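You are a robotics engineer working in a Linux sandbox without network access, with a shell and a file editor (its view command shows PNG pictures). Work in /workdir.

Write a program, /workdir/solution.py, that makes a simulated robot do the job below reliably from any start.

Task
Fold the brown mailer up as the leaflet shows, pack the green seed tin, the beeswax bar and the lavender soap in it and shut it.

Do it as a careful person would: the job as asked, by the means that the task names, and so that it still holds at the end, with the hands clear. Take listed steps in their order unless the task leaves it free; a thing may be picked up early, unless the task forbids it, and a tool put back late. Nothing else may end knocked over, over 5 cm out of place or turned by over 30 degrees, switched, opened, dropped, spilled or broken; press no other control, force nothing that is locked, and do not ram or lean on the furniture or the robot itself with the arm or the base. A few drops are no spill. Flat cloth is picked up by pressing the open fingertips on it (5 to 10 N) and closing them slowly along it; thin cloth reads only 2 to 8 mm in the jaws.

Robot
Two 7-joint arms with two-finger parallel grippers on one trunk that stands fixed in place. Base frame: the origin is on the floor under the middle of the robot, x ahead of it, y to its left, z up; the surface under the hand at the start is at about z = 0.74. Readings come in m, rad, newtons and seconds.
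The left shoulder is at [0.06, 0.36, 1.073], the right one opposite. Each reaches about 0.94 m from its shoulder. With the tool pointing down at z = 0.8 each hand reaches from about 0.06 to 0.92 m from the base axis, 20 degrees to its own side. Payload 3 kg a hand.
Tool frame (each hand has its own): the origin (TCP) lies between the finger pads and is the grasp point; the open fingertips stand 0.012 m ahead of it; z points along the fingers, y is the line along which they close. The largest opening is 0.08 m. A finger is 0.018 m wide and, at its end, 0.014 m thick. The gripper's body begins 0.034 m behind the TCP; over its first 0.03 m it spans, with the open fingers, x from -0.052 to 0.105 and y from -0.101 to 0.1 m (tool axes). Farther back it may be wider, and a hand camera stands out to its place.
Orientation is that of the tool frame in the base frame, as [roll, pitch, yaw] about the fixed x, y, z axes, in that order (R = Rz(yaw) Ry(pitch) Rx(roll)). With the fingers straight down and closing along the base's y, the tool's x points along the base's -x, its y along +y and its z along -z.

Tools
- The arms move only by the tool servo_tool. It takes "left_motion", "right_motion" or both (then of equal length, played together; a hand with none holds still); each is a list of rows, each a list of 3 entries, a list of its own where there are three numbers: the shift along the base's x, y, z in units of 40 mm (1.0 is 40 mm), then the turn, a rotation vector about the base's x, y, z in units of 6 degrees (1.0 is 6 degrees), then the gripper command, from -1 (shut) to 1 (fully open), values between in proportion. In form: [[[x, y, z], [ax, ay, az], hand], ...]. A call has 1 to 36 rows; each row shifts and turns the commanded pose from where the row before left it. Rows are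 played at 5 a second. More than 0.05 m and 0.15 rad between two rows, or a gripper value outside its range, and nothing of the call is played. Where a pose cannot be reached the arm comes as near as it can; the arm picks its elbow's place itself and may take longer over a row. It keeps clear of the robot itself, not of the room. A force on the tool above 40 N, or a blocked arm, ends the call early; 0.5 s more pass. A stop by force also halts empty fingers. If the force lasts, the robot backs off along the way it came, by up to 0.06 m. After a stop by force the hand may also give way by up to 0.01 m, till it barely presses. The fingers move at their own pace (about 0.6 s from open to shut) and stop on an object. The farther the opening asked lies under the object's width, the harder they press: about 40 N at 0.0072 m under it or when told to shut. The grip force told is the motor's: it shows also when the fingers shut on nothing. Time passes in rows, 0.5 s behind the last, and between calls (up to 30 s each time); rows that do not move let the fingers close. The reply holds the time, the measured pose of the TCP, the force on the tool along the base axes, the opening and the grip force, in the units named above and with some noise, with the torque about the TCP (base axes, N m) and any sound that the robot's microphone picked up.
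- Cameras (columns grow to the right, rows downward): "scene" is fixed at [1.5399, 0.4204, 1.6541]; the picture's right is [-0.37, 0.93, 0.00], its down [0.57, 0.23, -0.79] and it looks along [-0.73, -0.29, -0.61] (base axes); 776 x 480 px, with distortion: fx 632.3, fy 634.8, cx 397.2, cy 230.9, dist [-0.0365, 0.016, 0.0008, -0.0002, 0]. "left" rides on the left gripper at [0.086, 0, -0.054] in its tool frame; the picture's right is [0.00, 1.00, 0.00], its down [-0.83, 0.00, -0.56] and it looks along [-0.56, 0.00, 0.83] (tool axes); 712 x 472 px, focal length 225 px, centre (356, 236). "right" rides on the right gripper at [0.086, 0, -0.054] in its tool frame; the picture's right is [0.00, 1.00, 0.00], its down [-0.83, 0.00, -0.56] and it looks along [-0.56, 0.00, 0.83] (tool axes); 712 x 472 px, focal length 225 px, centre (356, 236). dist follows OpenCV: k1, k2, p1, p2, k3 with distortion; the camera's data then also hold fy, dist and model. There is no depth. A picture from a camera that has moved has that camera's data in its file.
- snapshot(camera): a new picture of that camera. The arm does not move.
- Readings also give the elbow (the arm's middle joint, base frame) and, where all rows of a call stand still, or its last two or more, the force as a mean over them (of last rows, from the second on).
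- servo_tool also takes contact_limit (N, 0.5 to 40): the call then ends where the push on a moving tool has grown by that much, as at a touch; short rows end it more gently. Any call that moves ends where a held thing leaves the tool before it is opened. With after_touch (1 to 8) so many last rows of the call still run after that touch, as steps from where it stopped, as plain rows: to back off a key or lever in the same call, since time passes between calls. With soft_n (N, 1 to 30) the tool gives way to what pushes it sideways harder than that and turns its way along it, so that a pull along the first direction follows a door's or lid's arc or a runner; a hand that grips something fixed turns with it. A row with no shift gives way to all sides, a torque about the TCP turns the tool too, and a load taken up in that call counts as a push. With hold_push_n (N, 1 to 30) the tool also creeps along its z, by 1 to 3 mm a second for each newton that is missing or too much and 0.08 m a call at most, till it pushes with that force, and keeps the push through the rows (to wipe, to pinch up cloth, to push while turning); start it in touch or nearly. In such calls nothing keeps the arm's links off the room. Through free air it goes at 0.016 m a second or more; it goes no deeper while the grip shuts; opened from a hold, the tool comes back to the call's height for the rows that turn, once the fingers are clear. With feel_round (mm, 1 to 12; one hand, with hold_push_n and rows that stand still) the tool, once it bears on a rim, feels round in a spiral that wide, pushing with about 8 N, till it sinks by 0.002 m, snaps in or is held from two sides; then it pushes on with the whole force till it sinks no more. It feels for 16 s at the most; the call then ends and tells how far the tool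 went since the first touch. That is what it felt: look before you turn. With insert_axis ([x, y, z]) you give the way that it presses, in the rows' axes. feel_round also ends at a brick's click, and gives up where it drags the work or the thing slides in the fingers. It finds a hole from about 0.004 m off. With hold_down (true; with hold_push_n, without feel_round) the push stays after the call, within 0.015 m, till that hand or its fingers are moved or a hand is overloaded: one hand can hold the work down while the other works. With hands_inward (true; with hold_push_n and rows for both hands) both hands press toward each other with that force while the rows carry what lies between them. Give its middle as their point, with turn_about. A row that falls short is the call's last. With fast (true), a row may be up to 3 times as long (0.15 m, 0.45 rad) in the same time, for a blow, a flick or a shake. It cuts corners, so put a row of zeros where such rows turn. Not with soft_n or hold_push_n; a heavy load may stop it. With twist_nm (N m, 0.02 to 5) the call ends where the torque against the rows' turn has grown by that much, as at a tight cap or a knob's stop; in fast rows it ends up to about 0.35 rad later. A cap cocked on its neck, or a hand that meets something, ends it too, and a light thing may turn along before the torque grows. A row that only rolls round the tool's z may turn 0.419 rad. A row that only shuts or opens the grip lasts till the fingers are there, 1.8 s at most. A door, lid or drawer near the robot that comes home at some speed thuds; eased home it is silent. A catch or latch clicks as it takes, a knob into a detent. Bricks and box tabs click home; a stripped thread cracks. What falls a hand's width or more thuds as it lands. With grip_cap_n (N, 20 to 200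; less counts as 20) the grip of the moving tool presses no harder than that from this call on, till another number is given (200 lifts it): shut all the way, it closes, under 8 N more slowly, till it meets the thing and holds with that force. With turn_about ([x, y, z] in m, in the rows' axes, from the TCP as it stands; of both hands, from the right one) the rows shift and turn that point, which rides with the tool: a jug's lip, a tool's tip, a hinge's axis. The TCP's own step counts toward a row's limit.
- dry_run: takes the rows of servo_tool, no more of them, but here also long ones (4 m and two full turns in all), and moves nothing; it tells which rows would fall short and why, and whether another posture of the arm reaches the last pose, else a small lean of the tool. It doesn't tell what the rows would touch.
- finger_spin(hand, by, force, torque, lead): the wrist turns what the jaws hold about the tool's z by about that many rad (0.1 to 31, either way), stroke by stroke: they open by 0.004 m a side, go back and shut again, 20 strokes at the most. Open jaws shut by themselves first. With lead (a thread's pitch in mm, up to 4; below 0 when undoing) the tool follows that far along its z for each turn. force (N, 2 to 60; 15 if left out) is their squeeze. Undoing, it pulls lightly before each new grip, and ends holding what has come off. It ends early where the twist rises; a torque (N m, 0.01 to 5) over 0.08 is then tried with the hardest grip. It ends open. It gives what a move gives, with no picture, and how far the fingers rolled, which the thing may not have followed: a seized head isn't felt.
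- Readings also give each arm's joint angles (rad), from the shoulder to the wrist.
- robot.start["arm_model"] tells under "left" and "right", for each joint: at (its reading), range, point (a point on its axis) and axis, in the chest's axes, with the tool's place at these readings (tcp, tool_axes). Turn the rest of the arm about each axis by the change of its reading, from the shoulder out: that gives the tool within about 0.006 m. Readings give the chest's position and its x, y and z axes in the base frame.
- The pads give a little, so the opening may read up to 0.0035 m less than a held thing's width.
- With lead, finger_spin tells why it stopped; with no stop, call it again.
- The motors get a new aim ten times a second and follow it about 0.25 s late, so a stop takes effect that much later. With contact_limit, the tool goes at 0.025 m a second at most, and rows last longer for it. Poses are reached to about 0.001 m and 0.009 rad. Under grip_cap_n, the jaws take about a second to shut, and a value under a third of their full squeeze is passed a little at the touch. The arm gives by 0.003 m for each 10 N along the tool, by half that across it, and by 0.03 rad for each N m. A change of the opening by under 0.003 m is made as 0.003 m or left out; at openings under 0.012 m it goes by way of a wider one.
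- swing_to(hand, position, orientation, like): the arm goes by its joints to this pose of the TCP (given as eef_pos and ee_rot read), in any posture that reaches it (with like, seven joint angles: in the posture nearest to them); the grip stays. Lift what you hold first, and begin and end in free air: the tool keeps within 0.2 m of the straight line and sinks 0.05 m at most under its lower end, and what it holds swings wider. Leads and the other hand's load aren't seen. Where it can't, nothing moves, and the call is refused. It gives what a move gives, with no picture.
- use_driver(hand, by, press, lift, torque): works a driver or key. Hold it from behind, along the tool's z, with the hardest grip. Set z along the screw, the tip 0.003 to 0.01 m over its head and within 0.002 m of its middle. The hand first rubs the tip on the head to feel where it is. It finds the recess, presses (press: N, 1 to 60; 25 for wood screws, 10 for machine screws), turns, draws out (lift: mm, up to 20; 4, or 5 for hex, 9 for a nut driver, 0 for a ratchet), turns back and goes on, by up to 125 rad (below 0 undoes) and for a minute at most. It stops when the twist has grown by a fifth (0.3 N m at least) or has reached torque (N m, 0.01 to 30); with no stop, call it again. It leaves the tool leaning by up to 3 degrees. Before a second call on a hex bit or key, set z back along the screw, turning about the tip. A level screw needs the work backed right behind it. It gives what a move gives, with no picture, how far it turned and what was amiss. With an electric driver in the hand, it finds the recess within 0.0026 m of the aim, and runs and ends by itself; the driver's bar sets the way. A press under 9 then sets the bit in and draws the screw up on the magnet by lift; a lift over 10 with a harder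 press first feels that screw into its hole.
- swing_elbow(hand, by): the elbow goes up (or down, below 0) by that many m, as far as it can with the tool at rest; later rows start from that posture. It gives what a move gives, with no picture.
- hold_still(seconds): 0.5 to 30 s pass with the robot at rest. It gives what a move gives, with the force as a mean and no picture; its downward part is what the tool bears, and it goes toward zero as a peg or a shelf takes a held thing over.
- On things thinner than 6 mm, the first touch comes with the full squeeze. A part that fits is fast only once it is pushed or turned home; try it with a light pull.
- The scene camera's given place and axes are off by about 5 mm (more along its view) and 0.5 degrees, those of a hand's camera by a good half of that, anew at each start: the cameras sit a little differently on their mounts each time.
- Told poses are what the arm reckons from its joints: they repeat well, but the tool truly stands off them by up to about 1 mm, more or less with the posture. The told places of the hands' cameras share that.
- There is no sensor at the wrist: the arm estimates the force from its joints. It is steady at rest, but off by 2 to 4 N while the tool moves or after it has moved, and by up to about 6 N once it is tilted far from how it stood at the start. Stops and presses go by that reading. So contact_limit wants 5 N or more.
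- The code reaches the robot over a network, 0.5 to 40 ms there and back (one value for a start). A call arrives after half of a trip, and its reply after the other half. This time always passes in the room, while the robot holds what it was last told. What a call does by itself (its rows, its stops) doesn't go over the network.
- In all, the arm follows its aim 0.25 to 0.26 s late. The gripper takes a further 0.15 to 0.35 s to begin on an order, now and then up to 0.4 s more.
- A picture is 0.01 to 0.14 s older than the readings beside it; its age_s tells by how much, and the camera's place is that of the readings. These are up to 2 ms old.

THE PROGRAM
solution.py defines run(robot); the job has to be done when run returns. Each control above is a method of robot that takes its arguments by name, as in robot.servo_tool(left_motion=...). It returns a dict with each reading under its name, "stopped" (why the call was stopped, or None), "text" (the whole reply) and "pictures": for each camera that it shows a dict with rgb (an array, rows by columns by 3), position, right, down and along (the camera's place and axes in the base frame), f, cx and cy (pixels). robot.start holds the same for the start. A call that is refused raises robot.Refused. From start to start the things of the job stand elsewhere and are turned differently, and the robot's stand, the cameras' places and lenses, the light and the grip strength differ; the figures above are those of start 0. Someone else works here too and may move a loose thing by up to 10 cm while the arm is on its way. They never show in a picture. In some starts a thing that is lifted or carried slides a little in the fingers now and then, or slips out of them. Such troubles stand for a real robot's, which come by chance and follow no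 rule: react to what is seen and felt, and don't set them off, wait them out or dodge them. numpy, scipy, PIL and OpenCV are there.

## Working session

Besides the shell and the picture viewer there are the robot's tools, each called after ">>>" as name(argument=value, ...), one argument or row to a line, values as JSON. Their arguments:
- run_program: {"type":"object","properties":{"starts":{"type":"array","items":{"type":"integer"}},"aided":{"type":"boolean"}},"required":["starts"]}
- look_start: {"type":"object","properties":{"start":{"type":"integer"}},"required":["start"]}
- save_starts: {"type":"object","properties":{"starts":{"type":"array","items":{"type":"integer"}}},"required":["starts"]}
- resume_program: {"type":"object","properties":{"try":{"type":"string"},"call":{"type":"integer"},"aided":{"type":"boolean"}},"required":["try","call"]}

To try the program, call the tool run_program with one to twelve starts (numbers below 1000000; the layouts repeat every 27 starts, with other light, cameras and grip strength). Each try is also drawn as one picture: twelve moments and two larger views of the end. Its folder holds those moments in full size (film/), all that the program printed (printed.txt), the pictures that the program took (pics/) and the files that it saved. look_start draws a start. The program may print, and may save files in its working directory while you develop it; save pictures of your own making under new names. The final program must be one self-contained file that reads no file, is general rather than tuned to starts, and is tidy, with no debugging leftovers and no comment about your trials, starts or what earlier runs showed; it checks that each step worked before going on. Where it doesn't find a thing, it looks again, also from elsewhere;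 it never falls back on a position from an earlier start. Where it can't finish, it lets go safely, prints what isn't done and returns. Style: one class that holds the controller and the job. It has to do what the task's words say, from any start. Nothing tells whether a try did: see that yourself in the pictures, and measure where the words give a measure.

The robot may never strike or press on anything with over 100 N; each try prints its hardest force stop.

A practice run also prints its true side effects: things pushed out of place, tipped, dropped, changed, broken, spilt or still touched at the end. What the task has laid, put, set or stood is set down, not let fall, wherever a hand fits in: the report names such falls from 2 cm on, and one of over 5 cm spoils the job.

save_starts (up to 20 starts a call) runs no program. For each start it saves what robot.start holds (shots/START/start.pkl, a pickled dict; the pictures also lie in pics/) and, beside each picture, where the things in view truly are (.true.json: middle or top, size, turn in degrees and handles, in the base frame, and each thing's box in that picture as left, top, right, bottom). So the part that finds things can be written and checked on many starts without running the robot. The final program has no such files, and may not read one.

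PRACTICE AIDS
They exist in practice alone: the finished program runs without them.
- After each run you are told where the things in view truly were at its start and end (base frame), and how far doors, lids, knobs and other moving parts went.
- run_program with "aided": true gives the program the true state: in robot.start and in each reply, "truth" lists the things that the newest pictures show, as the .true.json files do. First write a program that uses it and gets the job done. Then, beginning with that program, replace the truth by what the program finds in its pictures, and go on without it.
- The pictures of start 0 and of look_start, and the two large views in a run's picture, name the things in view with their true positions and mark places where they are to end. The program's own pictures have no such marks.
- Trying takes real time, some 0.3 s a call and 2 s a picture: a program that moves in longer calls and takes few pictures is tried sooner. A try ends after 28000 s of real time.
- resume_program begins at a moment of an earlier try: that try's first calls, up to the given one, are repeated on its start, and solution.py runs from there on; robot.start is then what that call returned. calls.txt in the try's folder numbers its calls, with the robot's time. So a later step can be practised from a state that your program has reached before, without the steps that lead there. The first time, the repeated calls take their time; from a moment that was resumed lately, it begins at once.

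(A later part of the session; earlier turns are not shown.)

>>> run_program(
  starts=[0,66,52,55,62,4],
  aided=true,
)

```text
start 0: the program ran to its end; ended at 194 s after 152 calls; force stops 1, the hardest at 46 N; side effects: none; picture: runs/091_start0/film.png
truly, at the start (base frame, m): brown mailer middle [0.638, -0.013, 0.741], turned 174.0 degrees; green seed tin middle [0.896, -0.129, 0.748], turned -173.0 degrees; brown mailer inside top [0.637, -0.017, 0.743], turned 174.0 degrees; beeswax bar middle [0.81, -0.166, 0.748], turned -101.0 degrees; lavender soap middle [0.43, 0.097, 0.749], turned -162.0 degrees; mailer leaflet middle [0.482, -0.362, 0.873], turned 177.0 degrees; brown mailer right front ear middle [0.533, 0.077, 0.741], turned to -0.0 degrees (shut 90.0, open 0.0); brown mailer right wall top middle [0.483, 0.002, 0.741], turned to -0.0 degrees (shut 90.0, open 0.0); brown mailer right outer wall middle [0.516, -0.001, 0.741], turned to -0.0 degrees (shut 90.0, open 0.0); brown mailer right inner wall middle [0.452, 0.006, 0.741], turned to -0.0 degrees (shut 90.0, open 0.0); brown mailer front wall middle [0.645, 0.067, 0.741], turned to 0.0 degrees (shut 90.0, open 0.0); brown mailer right lid wing middle [0.519, -0.162, 0.741], turned to 0.0 degrees (shut 90.0, open 0.0); brown mailer tuck flap middle [0.615, -0.246, 0.741], turned to -0.0 degrees (shut 90.0, open 0.0); brown mailer lid middle [0.622, -0.171, 0.741], turned to -0.0 degrees (shut 90.0, open 0.0); brown mailer right back ear middle [0.518, -0.08, 0.741], turned to 0.0 degrees (shut 90.0, open 0.0); brown mailer back wall middle [0.63, -0.093, 0.741], turned to -0.0 degrees (shut 90.0, open 0.0)
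truly, at the end (base frame, m): brown mailer middle [0.599, -0.014, 0.741], turned 47.0 degrees; green seed tin middle [0.293, -0.058, 0.748], turned -173.0 degrees; brown mailer inside top [0.596, -0.011, 0.743], turned 47.0 degrees; beeswax bar middle [0.336, -0.14, 0.748], turned -101.0 degrees; lavender soap middle [0.295, 0.111, 0.749], turned -162.0 degrees; mailer leaflet middle [0.482, -0.362, 0.873], turned 177.0 degrees; brown mailer left wall top middle [0.493, -0.127, 0.742], turned to -0.0 degrees (shut 90.0, open 0.0); brown mailer left inner wall middle [0.472, -0.151, 0.742], turned to -0.0 degrees (shut 90.0, open 0.0); brown mailer left front ear middle [0.58, -0.15, 0.742], turned to 0.0 degrees (shut 90.0, open 0.0); brown mailer left outer wall middle [0.515, -0.104, 0.742], turned to 0.0 degrees (shut 90.0, open 0.0); brown mailer right lid wing middle [0.551, 0.17, 0.742], turned to 0.0 degrees (shut 90.0, open 0.0); brown mailer tuck flap middle [0.426, 0.146, 0.742], turned to -0.0 degrees (shut 90.0, open 0.0); brown mailer left back ear middle [0.464, -0.043, 0.742], turned to 0.1 degrees (shut 90.0, open 0.0); brown mailer lid middle [0.481, 0.095, 0.742], turned to 0.0 degrees (shut 90.0, open 0.0); brown mailer right back ear middle [0.617, 0.123, 0.742], turned to 0.0 degrees (shut 90.0, open 0.0); brown mailer front wall middle [0.657, -0.068, 0.742], turned to 0.0 degrees (shut 90.0, open 0.0)
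truly, parts that move: brown mailer right front ear turns from 90 (shut) to 0 (open) degrees: -0 at the start, -0 to 0.2 on the way, 0.2 at the end; brown mailer right wall top turns from 90 (shut) to 0 (open) degrees: -0 at the start, -0 to -0 on the way, -0 at the end; brown mailer right outer wall turns from 90 (shut) to 0 (open) degrees: -0 at the start, -0 to -0 on the way, 0 at the end; brown mailer right inner wall turns from 90 (shut) to 0 (open) degrees: -0 at the start, -0 to -0 on the way, 0 at the end; brown mailer front wall turns from 90 (shut) to 0 (open) degrees: 0 at the start, 0 to 0 on the way, 0 at the end; brown mailer right lid wing turns from 90 (shut) to 0 (open) degrees: 0 at the start, 0 to 0 on the way, 0 at the end; brown mailer tuck flap turns from 90 (shut) to 0 (open) degrees: -0 at the start, -0 to -0 on the way, -0 at the end; brown mailer lid turns from 90 (shut) to 0 (open) degrees: -0 at the start, -0 to -0 on the way, 0 at the end
laying the blank out: stopped in row 4 (left hand): the force on the tool passed its limit at 46 N (the readings are from after the stop); the commanded pose is now the measured one
laying the blank out: the mailer is not to be made out
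laying the blank out: the mailer is not to be made out
laying the blank out: the mailer is not to be made out
laying the blank out: the mailer is not to be made out
Not done: laying the blank out, raising the front wall, creasing the back wall, standing both walls up, folding the right ears in, folding the left ears in, locking the left wall, locking the right wall, folding the right wing, folding the left wing, folding the tuck flap, packing the green seed tin, packing the beeswax bar, packing the lavender soap, shutting the lid

start 66: the program ran to its end; ended at 289 s after 290 calls; force stops 0; side effects: none; picture: runs/091_start66/film.png
truly, at the start (base frame, m): brown mailer middle [0.65, 0.282, 0.741], turned -72.0 degrees; green seed tin middle [0.644, 0.582, 0.748], turned 119.0 degrees; brown mailer inside top [0.654, 0.283, 0.743], turned -72.0 degrees; beeswax bar middle [0.755, 0.548, 0.748], turned 91.0 degrees; lavender soap middle [0.618, -0.024, 0.749], turned 4.0 degrees; brown mailer left inner wall middle [0.592, 0.459, 0.741], turned to -0.0 degrees (shut 90.0, open 0.0); brown mailer left front ear middle [0.54, 0.364, 0.741], turned to -0.0 degrees (shut 90.0, open 0.0); brown mailer left wall top middle [0.602, 0.429, 0.741], turned to -0.0 degrees (shut 90.0, open 0.0); brown mailer left outer wall middle [0.612, 0.398, 0.741], turned to -0.0 degrees (shut 90.0, open 0.0); brass wing nut middle [0.628, 0.685, 0.764], turned -90.0 degrees; oak stave middle [0.612, 0.767, 0.8], turned -180.0 degrees; brown mailer left back ear middle [0.69, 0.413, 0.741], turned to 0.0 degrees (shut 90.0, open 0.0); brown mailer right front ear middle [0.61, 0.15, 0.741], turned to -0.0 degrees (shut 90.0, open 0.0); brass wing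 nut middle [0.68, 0.685, 0.764], turned -90.0 degrees; brown mailer front wall middle [0.574, 0.257, 0.741], turned to 0.0 degrees (shut 90.0, open 0.0); black spacer tube middle [0.735, 0.685, 0.802], turned -90.0 degrees
truly, at the end (base frame, m): brown mailer middle [0.65, 0.282, 0.741], turned -72.0 degrees; green seed tin middle [0.644, 0.582, 0.748], turned 119.0 degrees; brown mailer inside top [0.654, 0.283, 0.743], turned -72.0 degrees; beeswax bar middle [0.755, 0.548, 0.748], turned 91.0 degrees; lavender soap middle [0.588, -0.117, 0.749], turned 15.0 degrees; brown mailer left inner wall middle [0.592, 0.459, 0.741], turned to -0.0 degrees (shut 90.0, open 0.0); brown mailer left wall top middle [0.602, 0.429, 0.741], turned to -0.0 degrees (shut 90.0, open 0.0); brown mailer right front ear middle [0.61, 0.15, 0.741], turned to -0.0 degrees (shut 90.0, open 0.0); brown mailer left front ear middle [0.54, 0.364, 0.741], turned to -0.0 degrees (shut 90.0, open 0.0); brown mailer left outer wall middle [0.612, 0.398, 0.741], turned to -0.0 degrees (shut 90.0, open 0.0); brown mailer left back ear middle [0.69, 0.413, 0.741], turned to 0.0 degrees (shut 90.0, open 0.0); brown mailer front wall middle [0.574, 0.257, 0.741], turned to 0.0 degrees (shut 90.0, open 0.0); brown mailer right wall top middle [0.698, 0.135, 0.741], turned to -0.0 degrees (shut 90.0, open 0.0); brown mailer right outer wall middle [0.688, 0.165, 0.741], turned to -0.0 degrees (shut 90.0, open 0.0); brown mailer right inner wall middle [0.708, 0.105, 0.741], turned to -0.0 degrees (shut 90.0, open 0.0); brass wing nut middle [0.628, 0.685, 0.764], turned -90.0 degrees
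truly, parts that move: brown mailer left inner wall turns from 90 (shut) to 0 (open) degrees: -0 at the start, -0 to -0 on the way, -0 at the end; brown mailer left front ear turns from 90 (shut) to 0 (open) degrees: -0 at the start, -0 to -0 on the way, -0 at the end; brown mailer left wall top turns from 90 (shut) to 0 (open) degrees: -0 at the start, -0 to -0 on the way, -0 at the end; brown mailer left outer wall turns from 90 (shut) to 0 (open) degrees: -0 at the start, -0 to -0 on the way, -0 at the end; brown mailer left back ear turns from 90 (shut) to 0 (open) degrees: 0 at the start, 0 to 0 on the way, 0 at the end; brown mailer right front ear turns from 90 (shut) to 0 (open) degrees: -0 at the start, -0 to -0 on the way, -0 at the end; brown mailer front wall turns from 90 (shut) to 0 (open) degrees: 0 at the start, 0 to 0 on the way, 0 at the end; brown mailer right inner wall turns from 90 (shut) to 0 (open) degrees: -0 at the start, -0 to -0 on the way, -0 at the end
making room: could not take hold of the lavender soap
making room: could not take hold of the lavender soap
making room: could not take hold of the lavender soap
making room: could not take hold of the lavender soap
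making room: could not take hold of the lavender soap
making room: could not take hold of the lavender soap
Not done: making room, laying the blank out, raising the front wall, creasing the back wall, standing both walls up, folding the right ears in, folding the left ears in, locking the left wall, locking the right wall, folding the right wing, folding the left wing, folding the tuck flap, packing the green seed tin, packing the beeswax bar, packing the lavender soap, shutting the lid

start 52: the program ran to its end; ended at 1011 s after 610 calls; force stops 5, the hardest at 50 N; side effects: none; picture: runs/091_start52/film.png
truly, at the start (base frame, m): brown mailer middle [0.589, 0.232, 0.741], turned 22.0 degrees; green seed tin middle [0.917, 0.14, 0.748], turned -47.0 degrees; brown mailer inside top [0.588, 0.236, 0.743], turned 22.0 degrees; beeswax bar middle [0.875, 0.278, 0.748], turned -87.0 degrees; lavender soap middle [0.344, 0.261, 0.749], turned -139.0 degrees; mailer leaflet middle [0.602, -0.114, 0.873], turned -177.0 degrees; brown mailer lid middle [0.53, 0.38, 0.741], turned to -0.0 degrees (shut 90.0, open 0.0); brown mailer tuck flap middle [0.502, 0.45, 0.741], turned to -0.0 degrees (shut 90.0, open 0.0); brown mailer right lid wing middle [0.626, 0.419, 0.741], turned to 0.0 degrees (shut 90.0, open 0.0); brown mailer back wall middle [0.559, 0.307, 0.741], turned to -0.0 degrees (shut 90.0, open 0.0); brown mailer left lid wing middle [0.434, 0.342, 0.741], turned to 0.0 degrees (shut 90.0, open 0.0); brown mailer right back ear middle [0.664, 0.347, 0.741], turned to 0.0 degrees (shut 90.0, open 0.0); brown mailer left back ear middle [0.456, 0.264, 0.741], turned to 0.0 degrees (shut 90.0, open 0.0); brown mailer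 right outer wall middle [0.703, 0.278, 0.741], turned to -0.0 degrees (shut 90.0, open 0.0); brown mailer left front ear middle [0.514, 0.117, 0.741], turned to -0.0 degrees (shut 90.0, open 0.0); brown mailer left outer wall middle [0.475, 0.187, 0.741], turned to -0.0 degrees (shut 90.0, open 0.0)
truly, at the end (base frame, m): brown mailer middle [0.542, 0.314, 0.741], turned -100.0 degrees; green seed tin middle [0.328, 0.048, 0.748], turned -24.0 degrees; brown mailer inside top [0.546, 0.314, 0.743], turned -100.0 degrees; beeswax bar middle [0.251, 0.033, 0.748], turned -86.0 degrees; lavender soap middle [0.29, -0.048, 0.749], turned 161.0 degrees; brown mailer right lid wing middle [0.608, 0.199, 0.843], turned to -1.2 degrees (shut 90.0, open 0.0); brown mailer left inner wall middle [0.562, 0.428, 0.811], turned to 94.2 degrees (shut 90.0, open 0.0); brown mailer left wall top middle [0.565, 0.445, 0.789], turned to -12.0 degrees (shut 90.0, open 0.0); brown mailer left lid wing middle [0.643, 0.402, 0.843], turned to -1.3 degrees (shut 90.0, open 0.0); brown mailer tuck flap middle [0.661, 0.294, 0.908], turned to -1.2 degrees (shut 90.0, open 0.0); brown mailer left front ear middle [0.525, 0.41, 0.772], turned to 87.8 degrees (shut 90.0, open 0.0); brown mailer right inner wall middle [0.511, 0.131, 0.75], turned to 1.1 degrees (shut 90.0, open 0.0); brown mailer right front ear middle [0.495, 0.234, 0.772], turned to 95.9 degrees (shut 90.0, open 0.0); brown mailer left outer wall middle [0.561, 0.424, 0.764], turned to 51.1 degrees (shut 90.0, open 0.0); brown mailer right back ear middle [0.56, 0.223, 0.772], turned to 97.8 degrees (shut 90.0, open 0.0); brown mailer right wall top middle [0.516, 0.162, 0.747], turned to 1.0 degrees (shut 90.0, open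 0.0)
truly, parts that move: brown mailer lid turns from 90 (shut) to 0 (open) degrees: -0 at the start, -45.2 to 0.8 on the way, -21.3 at the end; brown mailer tuck flap turns from 90 (shut) to 0 (open) degrees: -0 at the start, -1.4 to -0 on the way, -1.2 at the end; brown mailer right lid wing turns from 90 (shut) to 0 (open) degrees: 0 at the start, -1.4 to 0 on the way, -1.2 at the end; brown mailer back wall turns from 90 (shut) to 0 (open) degrees: -0 at the start, -0 to 154.9 on the way, 82.2 at the end; brown mailer left lid wing turns from 90 (shut) to 0 (open) degrees: 0 at the start, -1.4 to 0.2 on the way, -1.3 at the end; brown mailer right back ear turns from 90 (shut) to 0 (open) degrees: 0 at the start, -53.8 to 164.9 on the way, 97.8 at the end; brown mailer left back ear turns from 90 (shut) to 0 (open) degrees: 0 at the start, -53.8 to 165 on the way, 87.6 at the end; brown mailer right outer wall turns from 90 (shut) to 0 (open) degrees: -0 at the start, -0 to 18.6 on the way, 4.6 at the end
locking the left wall: tripped at gap 22
locking the left wall: stopped in row 5 (left hand): the force on the tool passed its limit at 47 N (the readings are from after the stop); the commanded pose is now the measured one
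locking the left wall: the card clings to the right hand
locking the left wall: stopped in row 2 (left hand): the force on the tool passed its limit at 47 N (the readings are from after the stop); the commanded pose is now the measured one
locking the left wall: stopped in row 2 (left hand): the force on the tool passed its limit at 50 N (the readings are from after the stop); the commanded pose is now the measured one
locking the left wall: stopped in row 2 (left hand): the force on the tool passed its limit at 42 N (the readings are from after the stop); the commanded pose is now the measured one
Not done: locking the left wall, locking the right wall, folding the right wing, folding the left wing, folding the tuck flap, packing the green seed tin, packing the beeswax bar, packing the lavender soap, shutting the lid

start 55: the program ran to its end; ended at 1125 s after 658 calls; force stops 0; side effects: none; picture: runs/091_start55/film.png
truly, at the start (base frame, m): brown mailer middle [0.607, -0.03, 0.741], turned 135.0 degrees; green seed tin middle [0.809, 0.01, 0.748], turned -3.0 degrees; brown mailer inside top [0.604, -0.032, 0.743], turned 135.0 degrees; beeswax bar middle [0.854, -0.142, 0.748], turned -111.0 degrees; lavender soap middle [0.304, -0.028, 0.749], turned 96.0 degrees; mailer leaflet middle [0.632, -0.379, 0.873], turned 176.0 degrees; brown mailer right front ear middle [0.583, 0.106, 0.741], turned to -0.0 degrees (shut 90.0, open 0.0); brown mailer right inner wall middle [0.475, 0.102, 0.741], turned to -0.0 degrees (shut 90.0, open 0.0); brown mailer right wall top middle [0.497, 0.08, 0.741], turned to -0.0 degrees (shut 90.0, open 0.0); brown mailer right outer wall middle [0.52, 0.057, 0.741], turned to -0.0 degrees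 (shut 90.0, open 0.0); brown mailer left lid wing middle [0.567, -0.215, 0.741], turned to 0.0 degrees (shut 90.0, open 0.0); brown mailer left back ear middle [0.631, -0.165, 0.741], turned to 0.0 degrees (shut 90.0, open 0.0); brown mailer lid middle [0.494, -0.142, 0.741], turned to -0.0 degrees (shut 90.0, open 0.0); brown mailer tuck flap middle [0.441, -0.196, 0.741], turned to -0.0 degrees (shut 90.0, open 0.0); brown mailer back wall middle [0.55, -0.087, 0.741], turned to -0.0 degrees (shut 90.0, open 0.0); brown mailer front wall middle [0.664, 0.027, 0.741], turned to 0.0 degrees (shut 90.0, open 0.0)
truly, at the end (base frame, m): brown mailer middle [0.609, 0.067, 0.741], turned -91.0 degrees; green seed tin middle [0.336, -0.185, 0.748], turned -63.0 degrees; brown mailer inside top [0.613, 0.067, 0.743], turned -91.0 degrees; beeswax bar middle [0.283, -0.01, 0.748], turned -142.0 degrees; lavender soap middle [0.3, -0.098, 0.749], turned 96.0 degrees; brown mailer right lid wing middle [0.69, -0.037, 0.843], turned to -0.4 degrees (shut 90.0, open 0.0); brown mailer left lid wing middle [0.692, 0.169, 0.843], turned to 0.1 degrees (shut 90.0, open 0.0); brown mailer left inner wall middle [0.611, 0.229, 0.763], turned to 83.0 degrees (shut 90.0, open 0.0); brown mailer right front ear middle [0.576, -0.02, 0.771], turned to 96.7 degrees (shut 90.0, open 0.0); brown mailer left front ear middle [0.578, 0.157, 0.771], turned to 89.0 degrees (shut 90.0, open 0.0); brown mailer tuck flap middle [0.728, 0.065, 0.908], turned to -0.7 degrees (shut 90.0, open 0.0); brown mailer right inner wall middle [0.606, -0.12, 0.744], turned to 0.3 degrees (shut 90.0, open 0.0); brown mailer right back ear middle [0.64, -0.021, 0.771], turned to 96.7 degrees (shut 90.0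, open 0.0); brown mailer right wall top middle [0.607, -0.088, 0.742], turned to 0.9 degrees (shut 90.0, open 0.0); brown mailer left back ear middle [0.642, 0.157, 0.771], turned to 88.8 degrees (shut 90.0, open 0.0); brown mailer right outer wall middle [0.607, -0.056, 0.742], turned to 0.8 degrees (shut 90.0, open 0.0)
truly, parts that move: brown mailer right front ear turns from 90 (shut) to 0 (open) degrees: -0 at the start, -21.2 to 162.6 on the way, 96.7 at the end; brown mailer right inner wall turns from 90 (shut) to 0 (open) degrees: -0 at the start, -0 to 0.3 on the way, 0.3 at the end; brown mailer right wall top turns from 90 (shut) to 0 (open) degrees: -0 at the start, -0 to 1.1 on the way, 0.9 at the end; brown mailer right outer wall turns from 90 (shut) to 0 (open) degrees: -0 at the start, -0 to 9.8 on the way, 0.8 at the end; brown mailer left lid wing turns from 90 (shut) to 0 (open) degrees: 0 at the start, 0 to 0.3 on the way, 0.1 at the end; brown mailer left back ear turns from 90 (shut) to 0 (open) degrees: 0 at the start, -36.7 to 164.3 on the way, 88.8 at the end; brown mailer lid turns from 90 (shut) to 0 (open) degrees: -0 at the start, -48 to 1 on the way, -22.4 at the end; brown mailer tuck flap turns from 90 (shut) to 0 (open) degrees: -0 at the start, -0.8 to 0.1 on the way, -0.7 at the end
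locking the left wall: tripped at gap 22
locking the left wall: the left hand is held back
Not done: locking the left wall, locking the right wall, folding the right wing, folding the left wing, folding the tuck flap, packing the green seed tin, packing the beeswax bar, packing the lavender soap, shutting the lid

start 62: the program ran to its end; ended at 883 s after 527 calls; force stops 2, the hardest at 40 N; side effects: none; picture: runs/091_start62/film.png
truly, at the start (base frame, m): brown mailer middle [0.523, 0.143, 0.741], turned -135.0 degrees; green seed tin middle [0.845, 0.244, 0.748], turned 173.0 degrees; brown mailer inside top [0.526, 0.14, 0.743], turned -135.0 degrees; beeswax bar middle [0.805, 0.147, 0.748], turned -176.0 degrees; lavender soap middle [0.285, 0.121, 0.749], turned 9.0 degrees; brown mailer tuck flap middle [0.688, -0.024, 0.741], turned to -0.0 degrees (shut 90.0, open 0.0); brown mailer right lid wing middle [0.562, -0.043, 0.741], turned to 0.0 degrees (shut 90.0, open 0.0); brown mailer lid middle [0.635, 0.03, 0.741], turned to -0.0 degrees (shut 90.0, open 0.0); mailer leaflet middle [0.65, -0.26, 0.873], turned 178.0 degrees; brown mailer left front ear middle [0.547, 0.278, 0.741], turned to -0.0 degrees (shut 90.0, open 0.0); brown mailer back wall middle [0.58, 0.086, 0.741], turned to -0.0 degrees (shut 90.0, open 0.0); brown mailer right back ear middle [0.499, 0.008, 0.741], turned to 0.0 degrees (shut 90.0, open 0.0); brown mailer front wall middle [0.467, 0.2, 0.741], turned to 0.0 degrees (shut 90.0, open 0.0); brown mailer left lid wing middle [0.709, 0.102, 0.741], turned to 0.0 degrees (shut 90.0, open 0.0); brown mailer left outer wall middle [0.61, 0.229, 0.741], turned to -0.0 degrees (shut 90.0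, open 0.0); brown mailer left wall top middle [0.633, 0.252, 0.741], turned to -0.0 degrees (shut 90.0, open 0.0)
truly, at the end (base frame, m): brown mailer middle [0.605, 0.187, 0.741], turned -88.0 degrees; green seed tin middle [0.346, -0.047, 0.748], turned 143.0 degrees; brown mailer inside top [0.609, 0.188, 0.743], turned -88.0 degrees; beeswax bar middle [0.298, 0.03, 0.748], turned -176.0 degrees; lavender soap middle [0.285, 0.121, 0.749], turned 9.0 degrees; brown mailer left lid wing middle [0.673, 0.293, 0.846], turned to -0.2 degrees (shut 90.0, open 0.0); brown mailer right lid wing middle [0.679, 0.087, 0.846], turned to -1.3 degrees (shut 90.0, open 0.0); brown mailer left wall top middle [0.602, 0.278, 0.799], turned to 91.4 degrees (shut 90.0, open 0.0); brown mailer right wall top middle [0.608, 0.097, 0.8], turned to 89.3 degrees (shut 90.0, open 0.0); brown mailer tuck flap middle [0.704, 0.191, 0.915], turned to -1.1 degrees (shut 90.0, open 0.0); brown mailer left outer wall middle [0.602, 0.281, 0.771], turned to 89.5 degrees (shut 90.0, open 0.0); brown mailer right outer wall middle [0.608, 0.094, 0.771], turned to 89.5 degrees (shut 90.0, open 0.0); brown mailer left inner wall middle [0.602, 0.274, 0.771], turned to 87.9 degrees (shut 90.0, open 0.0); brown mailer right inner wall middle [0.607, 0.101, 0.771], turned to 90.0 degrees (shut 90.0, open 0.0); brown mailer lid middle [0.676, 0.19, 0.846], turned to -21.4 degrees (shut 90.0, open 0.0); brown mailer front wall middle [0.553, 0.186, 0.77], turned to 89.3 degrees (shut 90.0, open 0.0)
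truly, parts that move: brown mailer tuck flap turns from 90 (shut) to 0 (open) degrees: -0 at the start, -1.2 to 0.1 on the way, -1.1 at the end; brown mailer right lid wing turns from 90 (shut) to 0 (open) degrees: 0 at the start, -1.3 to 0 on the way, -1.3 at the end; brown mailer lid turns from 90 (shut) to 0 (open) degrees: -0 at the start, -46.8 to 1 on the way, -21.4 at the end; brown mailer left front ear turns from 90 (shut) to 0 (open) degrees: -0 at the start, -18.9 to 160.3 on the way, 89.4 at the end; brown mailer back wall turns from 90 (shut) to 0 (open) degrees: -0 at the start, -0 to 152.9 on the way, 89.3 at the end; brown mailer right back ear turns from 90 (shut) to 0 (open) degrees: 0 at the start, -46.3 to 163.8 on the way, 89.8 at the end; brown mailer front wall turns from 90 (shut) to 0 (open) degrees: 0 at the start, 0 to 144.8 on the way, 89.3 at the end; brown mailer left lid wing turns from 90 (shut) to 0 (open) degrees: 0 at the start, -0.2 to 0.4 on the way, -0.2 at the end
making room: the beeswax bar slipped out of the jaws
locking the left wall: tripped at gap 42
locking the right wall: tripped at gap 32
Not done: folding the right wing, folding the left wing, folding the tuck flap, packing the green seed tin, packing the beeswax bar, packing the lavender soap, shutting the lid

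start 4: the program ran to its end; ended at 914 s after 542 calls; force stops 0; side effects: none; picture: runs/091_start4/film.png
truly, at the start (base frame, m): brown mailer middle [0.632, 0.202, 0.741], turned -95.0 degrees; green seed tin middle [0.825, 0.456, 0.748], turned -132.0 degrees; brown mailer inside top [0.636, 0.201, 0.743], turned -95.0 degrees; beeswax bar middle [0.713, 0.502, 0.748], turned 57.0 degrees; lavender soap middle [0.784, -0.059, 0.749], turned -104.0 degrees; brown mailer right inner wall middle [0.617, 0.016, 0.741], turned to -0.0 degrees (shut 90.0, open 0.0); brown mailer right front ear middle [0.544, 0.096, 0.741], turned to -0.0 degrees (shut 90.0, open 0.0); brown mailer right wall top middle [0.619, 0.047, 0.741], turned to -0.0 degrees (shut 90.0, open 0.0); brown mailer right outer wall middle [0.622, 0.079, 0.741], turned to -0.0 degrees (shut 90.0, open 0.0); brown mailer left front ear middle [0.562, 0.32, 0.741], turned to -0.0 degrees (shut 90.0, open 0.0); brass wing nut middle [0.628, 0.585, 0.764], turned -90.0 degrees; brown mailer left inner wall middle [0.647, 0.387, 0.741], turned to -0.0 degrees (shut 90.0, open 0.0); oak stave middle [0.612, 0.667, 0.8], turned -180.0 degrees; brown mailer left wall top middle [0.644, 0.356, 0.741], turned to -0.0 degrees (shut 90.0, open 0.0); brown mailer left outer wall middle [0.642, 0.324, 0.741], turned to -0.0 degrees (shut 90.0, open 0.0); brass wing nut middle [0.68, 0.585, 0.764], turned -90.0 degrees
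truly, at the end (base frame, m): brown mailer middle [0.679, 0.081, 0.741], turned -90.0 degrees; green seed tin middle [0.825, 0.456, 0.748], turned -132.0 degrees; brown mailer inside top [0.683, 0.081, 0.743], turned -90.0 degrees; beeswax bar middle [0.772, 0.39, 0.748], turned 58.0 degrees; lavender soap middle [0.623, -0.191, 0.749], turned -104.0 degrees; brown mailer right wall top middle [0.679, -0.01, 0.799], turned to 91.1 degrees (shut 90.0, open 0.0); brown mailer left wall top middle [0.679, 0.171, 0.8], turned to 90.3 degrees (shut 90.0, open 0.0); brown mailer right lid wing middle [0.75, -0.023, 0.846], turned to -0.7 degrees (shut 90.0, open 0.0); brown mailer left lid wing middle [0.75, 0.183, 0.846], turned to -0.0 degrees (shut 90.0, open 0.0); brown mailer right outer wall middle [0.679, -0.013, 0.771], turned to 89.5 degrees (shut 90.0, open 0.0); brown mailer left outer wall middle [0.679, 0.174, 0.771], turned to 89.5 degrees (shut 90.0, open 0.0); brown mailer right inner wall middle [0.679, -0.006, 0.771], turned to 88.2 degrees (shut 90.0, open 0.0); brown mailer left inner wall middle [0.679, 0.167, 0.771], turned to 89.0 degrees (shut 90.0, open 0.0); brown mailer tuck flap middle [0.777, 0.08, 0.916], turned to -0.8 degrees (shut 90.0, open 0.0); brown mailer front wall middle [0.627, 0.081, 0.77], turned to 89.8 degrees (shut 90.0, open 0.0); brown mailer lid middle [0.749, 0.08, 0.846], turned to -20.7 degrees (shut 90.0, open 0.0)
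truly, parts that move: brown mailer right inner wall turns from 90 (shut) to 0 (open) degrees: -0 at the start, -0 to 106.8 on the way, 88.2 at the end; brown mailer right front ear turns from 90 (shut) to 0 (open) degrees: -0 at the start, -20.3 to 162.7 on the way, 90 at the end; brown mailer right wall top turns from 90 (shut) to 0 (open) degrees: -0 at the start, -0 to 98.8 on the way, 91.1 at the end; brown mailer right outer wall turns from 90 (shut) to 0 (open) degrees: -0 at the start, -0 to 90.6 on the way, 89.5 at the end; brown mailer left front ear turns from 90 (shut) to 0 (open) degrees: -0 at the start, -20.3 to 162.9 on the way, 89.4 at the end; brown mailer left inner wall turns from 90 (shut) to 0 (open) degrees: -0 at the start, -0.4 to 107.2 on the way, 89 at the end; brown mailer left wall top turns from 90 (shut) to 0 (open) degrees: -0 at the start, -0.4 to 92.5 on the way, 90.3 at the end; brown mailer left outer wall turns from 90 (shut) to 0 (open) degrees: -0 at the start, -0 to 90.8 on the way, 89.5 at the end
locking the left wall: tripped at gap 42
locking the right wall: tripped at gap 32
Not done: folding the right wing, folding the left wing, folding the tuck flap, packing the green seed tin, packing the beeswax bar, packing the lavender soap, shutting the lid
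```

```bash
cd /workdir; cat lg.sh; grep -n "step 2" runs/091_start0/log.txt; ./lg.sh 200 091_start0 | tail -75
```

```text
#!/bin/bash
d=$(ls -d /workdir/runs/* | sort -V | tail -1); [ -n "$2" ] && d=$(ls -d /workdir/runs/$2*); echo $d; sed 's/  */ /g; s/\[ /[/g; s/\. / /g; s/\.\]/]/g' $d/log.txt | cut -c1-${1:-200}
78:== step 2 laying the blank out at call 77
 64 87s pick:1057<clear_table:1101<tried:1871 r [-62.1 87.5 8.9] e[0.1 -0.4 -0.5] F[0.4 0.8 1 ] g64.5 
 65 GOOD green seed tin [692.2 -105.4 3 ] 7 moved 0.4 ERR [-0.8 -0.4 0 ] -0 t0
 66 88s grip:452<grip:2002<pick:1059 r [-62.1 87.5 8.4] e[0.1 -0.4 -1 ] F[0.1 0.8 0.9] g42.4 
 67 90s pick:1060<clear_table:1101<tried:1871 r [-62.5 87.4 21.5] e[-0.3 -0.5 0.1] F[-0.3 -0 -0.4] g42.4 
 68 95s clear_table:1108<tried:1871 r [340.6 80 15.4] e[0.2 -0.7 -1 ] F[0.4 0.3 1 ] g42.4 tinX=293 tinY=-57 
 69 96s set_down:1082<clear_table:1109<tried:1871 r [340.8 80.1 5.2] e[0.4 -0.5 1.2] F[0.8 0.2 1.1] g42.4 STOP stopped in row 4 (right hand): the force on the tool changed by as much as was asked; the
 70 97s grip:452<grip:2002<set_down:1084 r [340.9 80.1 5.2] e[0.1 0 0 ] F[0.8 0.3 1.5] g58.4 
 71 99s rise:449<set_down:1085<clear_table:1109 r [340.1 80.2 65.6] e[-0.7 0.1 0.4] F[0.3 1.1 0.4] g58.4 
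 72 GOOD green seed tin [291.5 -57.6 0 ] 6 moved 0.8 ERR [-1.5 0.4 0 ] -1 t0
 73 101s travel:528<park:563<review:936 r [98.3 211.6 315.1] e F[0.2 2 -0.3] g58.4 
 74 103s travel:528<park:563<review:936 l [137.4 -186.8 315 ] e F[-0.4 -0.3 0.9] g55.6 
 77 LOOK review:938<clear_table:1114<tried:1871 1s [295, -69] moved [-0.5 0.2 0 ] ERR [0.6 1.3 0.1] 
-- making room: x=638 y=-13 yaw=174 tinX=293 tinY=-58 barX=336 barY=-140 soapX=295 soapY=111 leafletX=482 leafletY=-362 est [638.2 -11.5 174.3 0.3 0.1 -0.7 0.7 -0.6 -0.7 0.1 -0.3 -0.4 0.4 0.1 0.4 0.5 
== ok making room tries 1 real 98s
== step 2 laying the blank out at call 77
 78 107s travel:528<lay_out:1377<tried:1871 r [0.1 36.6 72.9] e F[0.2 1.7 0.9] g58.4 
 79 108s travel:535<lay_out:1377<tried:1871 r [-0.5 37 73 ] e[-0.5 -0 0 ] F[0.1 1.6 0.9] g0.0 
 82 LOOK look:927<lay_out:1378<tried:1871 1s [252, -47] moved [-0.1 -0.3 0 ] ERR [0.5 1 0.1] 
 83 110s lay_out:1380<tried:1871 r [-0.7 37.6 9.7] e[-0.7 0.6 0.7] F[0.3 0.1 1.8] g0.0 
 84 111s press:464<lay_out:1381<tried:1871 r [-0.5 37.8 3.9] e[-0.5 0.8 1.9] F[1.9 0.5 5.1] g0.0 
 85 112s press:464<lay_out:1381<tried:1871 r [-0.5 37.8 3.8] e[-0.5 0.8 3.4] F[3.3 1.3 8 ] g0.0 
 88 LOOK look:927<lay_out:1382<tried:1871 1s [190, -52] moved [0.3 0.1 0 ] ERR [0.6 1.1 0.1] 
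 89 118s lay_out:1386<tried:1871 r [92.8 -36.9 4.1] e[-1.4 2.1 3.7] F[-0.8 3.3 9.4] g0.0 x=563 y=65 
 92 LOOK look:927<lay_out:1388<tried:1871 1s [186, -9] moved [0.5 3.8 0.2] ERR [1.2 0.9 -0.1] 
 93 122s travel:528<push_round:1429<lay_out:1384 l [160.6 -75.7 50.1] e F[-1.3 -1.1 1.8] g55.6 
 94 123s travel:535<push_round:1429<lay_out:1384 l [159.1 -76.4 51.2] e[-0.8 -0.4 0.6] F[-0.4 0.3 0.5] g0.0 
 95 125s push_round:1431<lay_out:1384<tried:1871 l [159.3 -76.3 5.4] e[-0.6 -0.3 0.8] F[-0.2 0.1 1.9] g0.0 
 96 130s push_round:1432<lay_out:1384<tried:1871 l [55.5 -147.7 1.7] e[-1.4 -0.2 1.1] F[-0.6 0.4 1.7] g0.0 x=589 y=46 yaw=141 
 97 133s push_round:1433<lay_out:1384<tried:1871 l [62 -170.5 91.1] e[-0.6 -0.5 0.4] F[0 0.9 0.7] g0.0 
 100 LOOK look:927<push_round:1437<lay_out:1384 1s [173, -22] moved [-0.9 0.1 2.2] ERR [0.9 0.9 -0 ] 
 101 136s travel:528<push_round:1429<lay_out:1384 l [162.1 -76.1 51 ] e F[0.9 0.8 2.1] g0.0 
 102 137s push_round:1431<lay_out:1384<tried:1871 l [162.7 -75.8 4.3] e[0.4 0.2 -0.3] F[-0.2 -0 2.5] g0.0 
 103 143s push_round:1432<lay_out:1384<tried:1871 l [56.3 -136.9 0.1] e[0.3 -0.2 -0.5] F[-0.9 -1.3 0.9] g0.0 x=597 y=12 yaw=107 
 104 145s push_round:1433<lay_out:1384<tried:1871 l [60.4 -157.9 90.2] e[0.4 0.3 -0.5] F[-0.6 -0.1 0.6] g0.0 
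 107 LOOK look:927<push_round:1437<lay_out:1384 1s [154, 120] moved [3 2.3 2.5] ERR [1.2 1.5 0.2] 
 108 148s lift_off:471<lay_out:1373<tried:1871 r [35.2 40.7 50.5] e[-1.3 0.2 0.5] F[-0.7 0.8 -0.5] g0.0 
 109 149s lay_out:1380<tried:1871 r [-1.6 37.6 8.8] e[-1.6 0.6 -0.2] F[-0.8 0.7 0.7] g0.0 
 110 150s press:464<lay_out:1381<tried:1871 r [-1.7 37.5 3.9] e[-1.7 0.5 1.9] F[-0.6 1.1 4.3] g0.0 
 111 151s press:464<lay_out:1381<tried:1871 r [-1.7 37.6 3.8] e[-1.7 0.6 3.4] F[-1 2.6 7 ] g0.0 
 114 LOOK look:927<lay_out:1382<tried:1871 1s [150, 150] moved [0.3 -0.1 0.1] ERR [1.5 1.4 0.3] 
 115 153s lay_out:1386<tried:1871 r [23.4 32.2 4 ] e[-3.1 -0.5 3.6] F[-4 1.3 9.7] g0.0 y=35 
 118 LOOK look:927<lay_out:1388<tried:1871 1s [153, -29] moved [1.8 -0.6 0.1] ERR [1.5 1 0.4] 
 119 156s travel:528<push_round:1429<lay_out:1384 l [187.5 72.3 51.2] e F[0.1 0.2 0.3] g0.0 
 120 158s push_round:1431<lay_out:1384<tried:1871 l [188.3 72.1 4 ] e[0.3 -0.1 -0.6] F[-0.1 1.2 0.7] g0.0 
 121 166s push_round:1432<lay_out:1384<tried:1871 l [108.4 -118.6 -0.2] e[10.8 7 -0.8] F[7.6 5.8 3 ] g0.0 x=599 y=-12 yaw=50 
 122 167s push_round:1432<lay_out:1384<tried:1871 l [109.2 -125.2 -2.1] e[11.7 0.4 -2.7] F[8.4 3.1 4.3] g8.8 | r [2.6 36.8 4.2] e[-2.3 -1.4 3.8] F[-0.5 -0.7 2.8] g0.0 y=-14 yaw=47 STOP stopped in row 
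TROUBLE RuntimeError('stopped in row 4 (left hand): the force on the tool passed its limit at 46 N (the readings are from after the stop); the commanded pose is now the measured one') move:424<go:435<
-- laying the blank out: x=599 y=-14 yaw=47 tinX=293 tinY=-58 barX=336 barY=-140 soapX=295 soapY=111 leafletX=482 leafletY=-362 est [597.1 35.8 107.5 -0.2 0.2 -0.1 -2.3 -1.2 0.2 -0.6 0.9 0.3 -1.5 0 1.
 123 168s recover:1851<recover:2007<tried:1871 l [106.5 -126 -1 ] e[-2.8 -0.8 1.1] F[4.1 0.2 4.1] g0.0 | r [2.7 36.9 4.1] e[0.1 0.1 -0.1] F[-0.5 0.4 3.8] g0.0 
 124 169s wait:455<recover:1852<recover:2007 l [106.5 -126 -1 ] e[-2.8 -0.8 1.1] F[4.3 0.2 4 ] g0.0 | r [2.7 36.9 4.1] e[0.1 0.1 -0.1] F[-0.6 0.4 3.8] g0.0 
 125 170s grip:452<grip:2002<let_go:478 l [106.5 -126 -1 ] e[-2.8 -0.8 1.1] F[4.2 0.3 3.9] g0.0 
 126 172s let_go:479<recover:1859<recover:2007 l [103.2 -126.9 78 ] e[-3.6 -0 0.2] F[-0 -0.4 -0.3] g0.0 
 127 173s grip:452<grip:2002<let_go:480 l [103.2 -127.1 77.9] e[-3.5 -0.2 0.1] F[0.3 -0.2 -0.1] g0.0 
 128 173s grip:452<grip:2002<let_go:478 r [2.7 36.9 4.1] e[0.1 0.1 -0.1] F[-0.2 0.2 4.2] g0.0 
 129 176s let_go:479<recover:1859<recover:2007 r [-7.4 41.5 82.3] e[0.5 0.6 -1.1] F[-0.7 -0.2 -0.1] g0.0 
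 130 176s grip:452<grip:2002<let_go:480 r [-7.4 41.3 82.4] e[0.4 0.4 -1 ] F[-0.6 0.1 0.2] g0.0 
 131 178s rise:449<recover:1863<recover:2007 l [103.5 -127.2 207.8] e[-3.3 -0.4 -0 ] F[-0.5 -0.5 1.8] g0.0 
 132 180s rise:449<recover:1863<recover:2007 r [-7 41.4 212.7] e[0.8 0.5 -0.7] F[0.2 0.6 0.3] g0.0 
 133 182s travel:528<park:563<review:936 r [-167.6 133.6 315.7] e F[0.4 0.3 1.2] g0.0 
 134 184s travel:528<park:563<review:936 l [214 13.5 315.3] e F[-0.7 -0.7 0.1] g0.0 
 137 LOOK review:938<recover:1864<recover:2007 1s [-94, -88, -77, -57, -29] moved [0 0 0] ERR [-1.5 49.6 60.4] 
TROUBLE in recover RuntimeError('the mailer is not to be made out') track:922<track:1986<review:938<recover:1864
 138 186s recover:1851<recover:2007<tried:1871 l [213.8 13.3 315.2] e[-0.2 -0.1 -0.1] F[-0.6 -0.3 0.3] g0.0 | r [-167.1 133.8 314.1] e[-0 0.2 -1.2] F[-0.8 0 0.7] g0.0 
 139 188s wait:455<recover:1852<recover:2007 l [213.8 13.2 315.2] e[-0.3 -0.2 -0.1] F[-0.6 -0.3 0.2] g0.0 | r [-167.1 133.8 314.2] e[-0 0.2 -1.1] F[-0.9 0.1 0.6] g0.0 
 142 LOOK review:938<recover:1864<recover:2007 1s [-92, -77, -97, -23, -79] moved [0 0 0] ERR [-1.5 49.6 60.4] 
TROUBLE in recover RuntimeError('the mailer is not to be made out') track:922<track:1986<review:938<recover:1864
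 143 189s recover:1851<recover:2007<tried:1871 l [213.8 13.3 315.2] e[0 0.1 0 ] F[-0.6 -0.1 0.2] g0.0 | r [-167.3 133.8 313.4] e[-0.1 -0.1 -0.8] F[-1.1 0 0.7] g0.0 
 144 191s wait:455<recover:1852<recover:2007 l [213.8 13.2 315.2] e[0 0 0] F[-0.7 -0.3 0.2] g0.0 | r [-167.3 133.8 313.5] e[-0.1 -0.1 -0.7] F[-1.2 0.1 0.8] g0.0 
 147 LOOK review:938<recover:1864<recover:2007 1s [-102, -63, -85, -25, -50] moved [0 0 0] ERR [-1.5 49.6 60.4] 
TROUBLE in recover RuntimeError('the mailer is not to be made out') track:922<track:1986<review:938<recover:1864
 148 193s recover:1851<recover:2007<tried:1871 l [213.8 13.2 315.2] e[0 0 0] F[-0.5 -0.3 -0.1] g0.0 | r [-167.3 133.8 313.5] e[0 0 0] F[-1.1 0 0.7] g0.0 
 149 194s wait:455<recover:1852<recover:2007 l [213.8 13.2 315.2] e[0 0 0] F[-0.7 -0.1 0.2] g0.0 | r [-167.3 133.8 313.5] e[0 0 0] F[-1.1 0.1 0.7] g0.0 
 152 LOOK review:938<recover:1864<recover:2007 1s [-91, -65, -76, -64, -30] moved [0 0 0] ERR [-1.5 49.6 60.4] 
TROUBLE in recover RuntimeError('the mailer is not to be made out') track:922<track:1986<review:938<recover:1864
== FAILED laying the blank out tries 1 real 153s
```

```bash
cd /workdir && cat src/d_track.py
```

```text
    # ------------------------------------------------------------------ following the mailer

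    def in_sight(self, view, points):
        """Which of these world points the card does not hide from a camera."""
        eye = self.eye(view)[0]
        clear = np.ones(len(points), bool)
        for name, (spin, shift) in self.folded().items():
            start, end = (points - shift) @ spin, (eye - shift) @ spin
            share = ((3 * (end[2] > 1.5) - start[:, 2]) / (end[2] - start[:, 2]))[:, None]
            hit = start[:, :2] + share * (end[:2] - start[:, :2])
            clear &= (np.abs(share[:, 0] - 0.5) > 0.5) | (hit @ BOUNDS[name][:, :2].T > BOUNDS[name][:, 2]).any(1)
        return clear

    def outline(self, view, points, ahead):
        """Where edges lie in a view: pixels, pixels per mm along them, their normals and pixels per mm across."""
        pixels = self.project(view, points)
        along = self.project(view, ahead) - pixels
        normals = along[..., ::-1] * (1, -1) / (np.linalg.norm(along, axis=-1, keepdims=True) + 1e-9)
        return pixels, along, normals, self.scale(view, points)

    def contrast(self, view, pixels, step):
        """How clearly, from 0 to 1, a view shows a change across these pixels; NaN where it shows nothing."""
        change = (self.sample(view, pixels + step) - self.sample(view, pixels - step)) ** 2 @ np.float32([6, 6, 1])
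        return change / (change + 0.12 ** 2)

    def fit(self, views, unsure, scales, learn=False):
        """Draw the model's edges onto those in the views, given how unsure its place and then its creases are.

        With learn, the cameras' mounts are fitted too, against what all earlier views have told of them.
        """
        unknowns = [(self.state, index) for index in range(len(unsure))]
        unknowns += list(itertools.product(self.mounts.values(), range(6))) * learn
        stiffness = block_diag(np.diag(1 / np.square(unsure)), *[self.certainty] * learn)
        moved = np.zeros(len(unknowns))
        offsets, taps = np.linspace(-3, 3, 25), np.linspace(-6, 6, 5)
        for scale in scales:
            points, ahead, beside = self.rims()
            seen = [self.in_sight(view, beside) for view in views]
            lines = [self.outline(view, points[mask], ahead[mask]) for view, mask in zip(views, seen)]
            profiles, widths, rates = [], [], []
            for view, (pixels, along, normals, size) in zip(views, lines):
                width = np.hypot(scale * size, 0.7)
                across = (normals * width)[:, None, None] * offsets[:, None, None]
                grid = pixels[:, None, None] + across + along[:, None, None] * taps[:, None]
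                step = (normals * np.maximum(0.8, width / 3))[:, None]
                profiles.append(self.contrast(view, grid.reshape(len(grid), -1, 2), step).reshape(grid.shape[:3]).mean(2))
                widths.append(width[:, 0])
            for array, index in unknowns:
                array[index] += 0.1
                nudged = self.rims()[0]
                rates.append(np.concatenate([((self.project(view, nudged[mask]) - line[0]) * line[2]).sum(1)
                                             for view, mask, line in zip(views, seen, lines)]) / 0.1)
                array[index] -= 0.1
            profiles, rates = np.vstack(profiles), np.array(rates).T / np.concatenate(widths)[:, None]
            shown = np.isfinite(profiles).all(1)
            profiles, rates, change = profiles[shown] ** 2, rates[shown], np.zeros(len(unknowns))
            for _ in range(12):
                pull = profiles * np.exp(-(offsets - (rates @ change)[:, None]) ** 2 / 2)
                trust = 0.3 / (pull.sum(1) + 0.5)
                spread = np.linalg.inv((rates.T * trust * pull.sum(1)) @ rates + stiffness)
                change = spread @ (rates.T @ (trust * (pull @ offsets)) - stiffness @ moved)
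            moved += change
            for (array, index), amount in zip(unknowns, change):
                array[index] += amount
        if learn:
            self.certainty = np.linalg.inv(spread[len(unsure):, len(unsure):])

    def calibrate(self, views):
        """Find how the cameras sit on their mounts, from their views of the flat blank."""
        self.mounts = {camera: np.zeros(6) for camera in self.mounts}
        self.certainty = np.diag(1 / np.repeat([5, 0.5, 3, 0.3, 3, 0.3], 3) ** 2)
        self.fit(views, (20, 20, 20), (8, 5, 3, 2, 1, 0.6, 0.6), learn=True)

    def agreement(self, views, scale, shifts=np.zeros((1, 3)), every=1):
        """How well the model's edges lie on edges of plain surfaces in the views, for each of these shifts of the mailer."""
        points, ahead, beside = self.rims()[:, ::every]
        score = np.zeros(len(shifts))
        for view in views:
            seen = self.in_sight(view, beside)
            if seen.any():
                pixels, _, normals, size = self.outline(view, points[seen] + shifts[:, None], ahead[seen] + shifts[:, None])
                step = normals * np.hypot(scale * size, 1)
                inward = self.project(view, points[seen]) - self.project(view, beside[seen])
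                inward = np.sign((inward * normals).sum(2, keepdims=True))
                within = self.contrast(view, pixels + inward * (2 * step + 3 * size * normals), step)
                score += np.nansum(self.contrast(view, pixels, step) - np.fmax(within, 0.3), 1)
        return score * every

    def search(self, views, reach, swing, step):
        """The likeliest places and turns of the mailer, within so many mm and degrees of what is expected."""
        steps = np.arange(-reach, reach + 1, step)
        shifts = np.array([(x, y, 0.0) for x in steps for y in steps if np.hypot(x, y) <= reach + step])
        expected, found = self.state.copy(), []
        for by in np.arange(-swing, swing + 1, step / 2):
            self.state[2] = expected[2] + by
            scores = self.agreement(views, 0.7 * step, shifts, step - 1)
            found += [(scores[index], np.append(expected[:2] + shifts[index, :2], self.yaw)) for index in np.argsort(-scores)[:3]]
        self.state[:] = expected
        places = []
        for _, place in sorted(found, key=lambda option: -option[0]):
            if all(np.linalg.norm((place - other) * (1, 1, 2)) > 2.5 * step for other in places):
                places.append(place)
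        return places[:2]

    def track(self, views, creases):
        """Fit the model to these views from several guesses, and keep the best fit."""
        expected, places, fits = self.state.copy(), [], []
        unsure = [15, 15, 15] + [0.05 if crease in self.locked else 10 if crease in creases else 3 for crease in CREASES]
        for place in [expected[:3], *self.search(views, 24, 8, 4), *self.search(views, 128, 40, 8)]:
            self.state[:] = *place, *expected[3:]
            self.fit(views, unsure[:3], (3, 1.5))
            if any(np.abs(self.state[:3] - other).max() < 1 for other in places):
                continue
            places.append(self.state[:3].copy())
            for crease in creases:
                was, scores = self.angle(crease), {}
                for angle in [was] if crease in self.locked else range(-32, 113, 4):
                    self.expect({crease: angle})
                    scores[angle] = self.agreement(views, 2)[0] - 0.05 * min(abs(angle - was), 40)
                self.expect({crease: max(scores, key=scores.get)})
            self.fit(views, unsure, (2, 1, 0.6))
            fits.append((self.agreement(views, 0.8)[0], self.state.copy()))
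        score, self.state[:] = max(fits, key=lambda fit: fit[0])
        if score < 52:
            self.state[:] = expected
            raise RuntimeError("the mailer is not to be made out")
        self.fit(views, unsure, (0.6, 0.6), learn=True)

    def look(self, *creases):
        """Fit the mailer's place and creases to new pictures; the creases named may be far from what is expected."""
        self.track(self.snap("scene", *HANDS), creases)

    def still_there(self, name, views, within):
        """How one of the goods lies in these views, if that is within so many mm of where it lay."""
        seen = self.fit_good(name, views, *self.goods[name])
        return seen if seen and np.linalg.norm(seen[0] - self.goods[name][0]) < within else None

    def review(self, *creases):
        """Look from above with both hands clear, and notice any of the goods that has been moved."""
        self.park(*HANDS)
        views = self.snap("scene", *HANDS)
        self.track(views, creases)
        for name, (centre, _) in self.goods.items():
            if name != self.held and not self.still_there(name, views, 10):
                found = self.find_good(name, views, np.linalg.norm(PLANE - centre, axis=2) < 130)
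                found = found and self.fit_good(name, views, *found)
                if found:
                    self.goods[name] = found
                    self.stowed.discard(name)

    def look_from(self, x, y, apart, camera):
        """New views, with both hands high on either side of a place."""
        self.move(*[[(np.array([x, y + apart * SIDE[hand], 330]), down(camera * SIDE[hand]))] for hand in HANDS], step=40)
        return self.snap("scene", *HANDS)

    def seek_good(self, name, views):
        """Search the table for one of the goods, in these views and then from other places."""
        for lookout in (None, (420, 0, 200, 135), (640, 50, 180, 45), (400, 50, 330, 90), (380, 0, 180, 40)):
            if lookout:
                if min(tip[2] for tip, _ in self.aim.values()) < 320:
                    self.park(*HANDS)
                views = self.look_from(*lookout)
            found = self.find_good(name, views, self.support > 0)
            found = found and self.fit_good(name, views, *found)
            if found:
                return found
        raise RuntimeError(f"the {name} is not to be seen")

    def look_at_good(self, name, hand):
        """Find one of the goods again. Returns how far its ends have moved, or the hand in search of it."""
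        (was, were), tip = self.goods[name], self.aim[hand][0]
        views = self.snap(hand)
        seen = self.still_there(name, views, 8) or self.seek_good(name, views + self.snap("scene", OTHER[hand]))
        self.goods[name] = seen[0], were + wrap(2 * (seen[1] - were)) / 2
        return np.linalg.norm(seen[0] - was) + 30 * abs(sin(seen[1] - were)) + np.linalg.norm(self.aim[hand][0] - tip)
```

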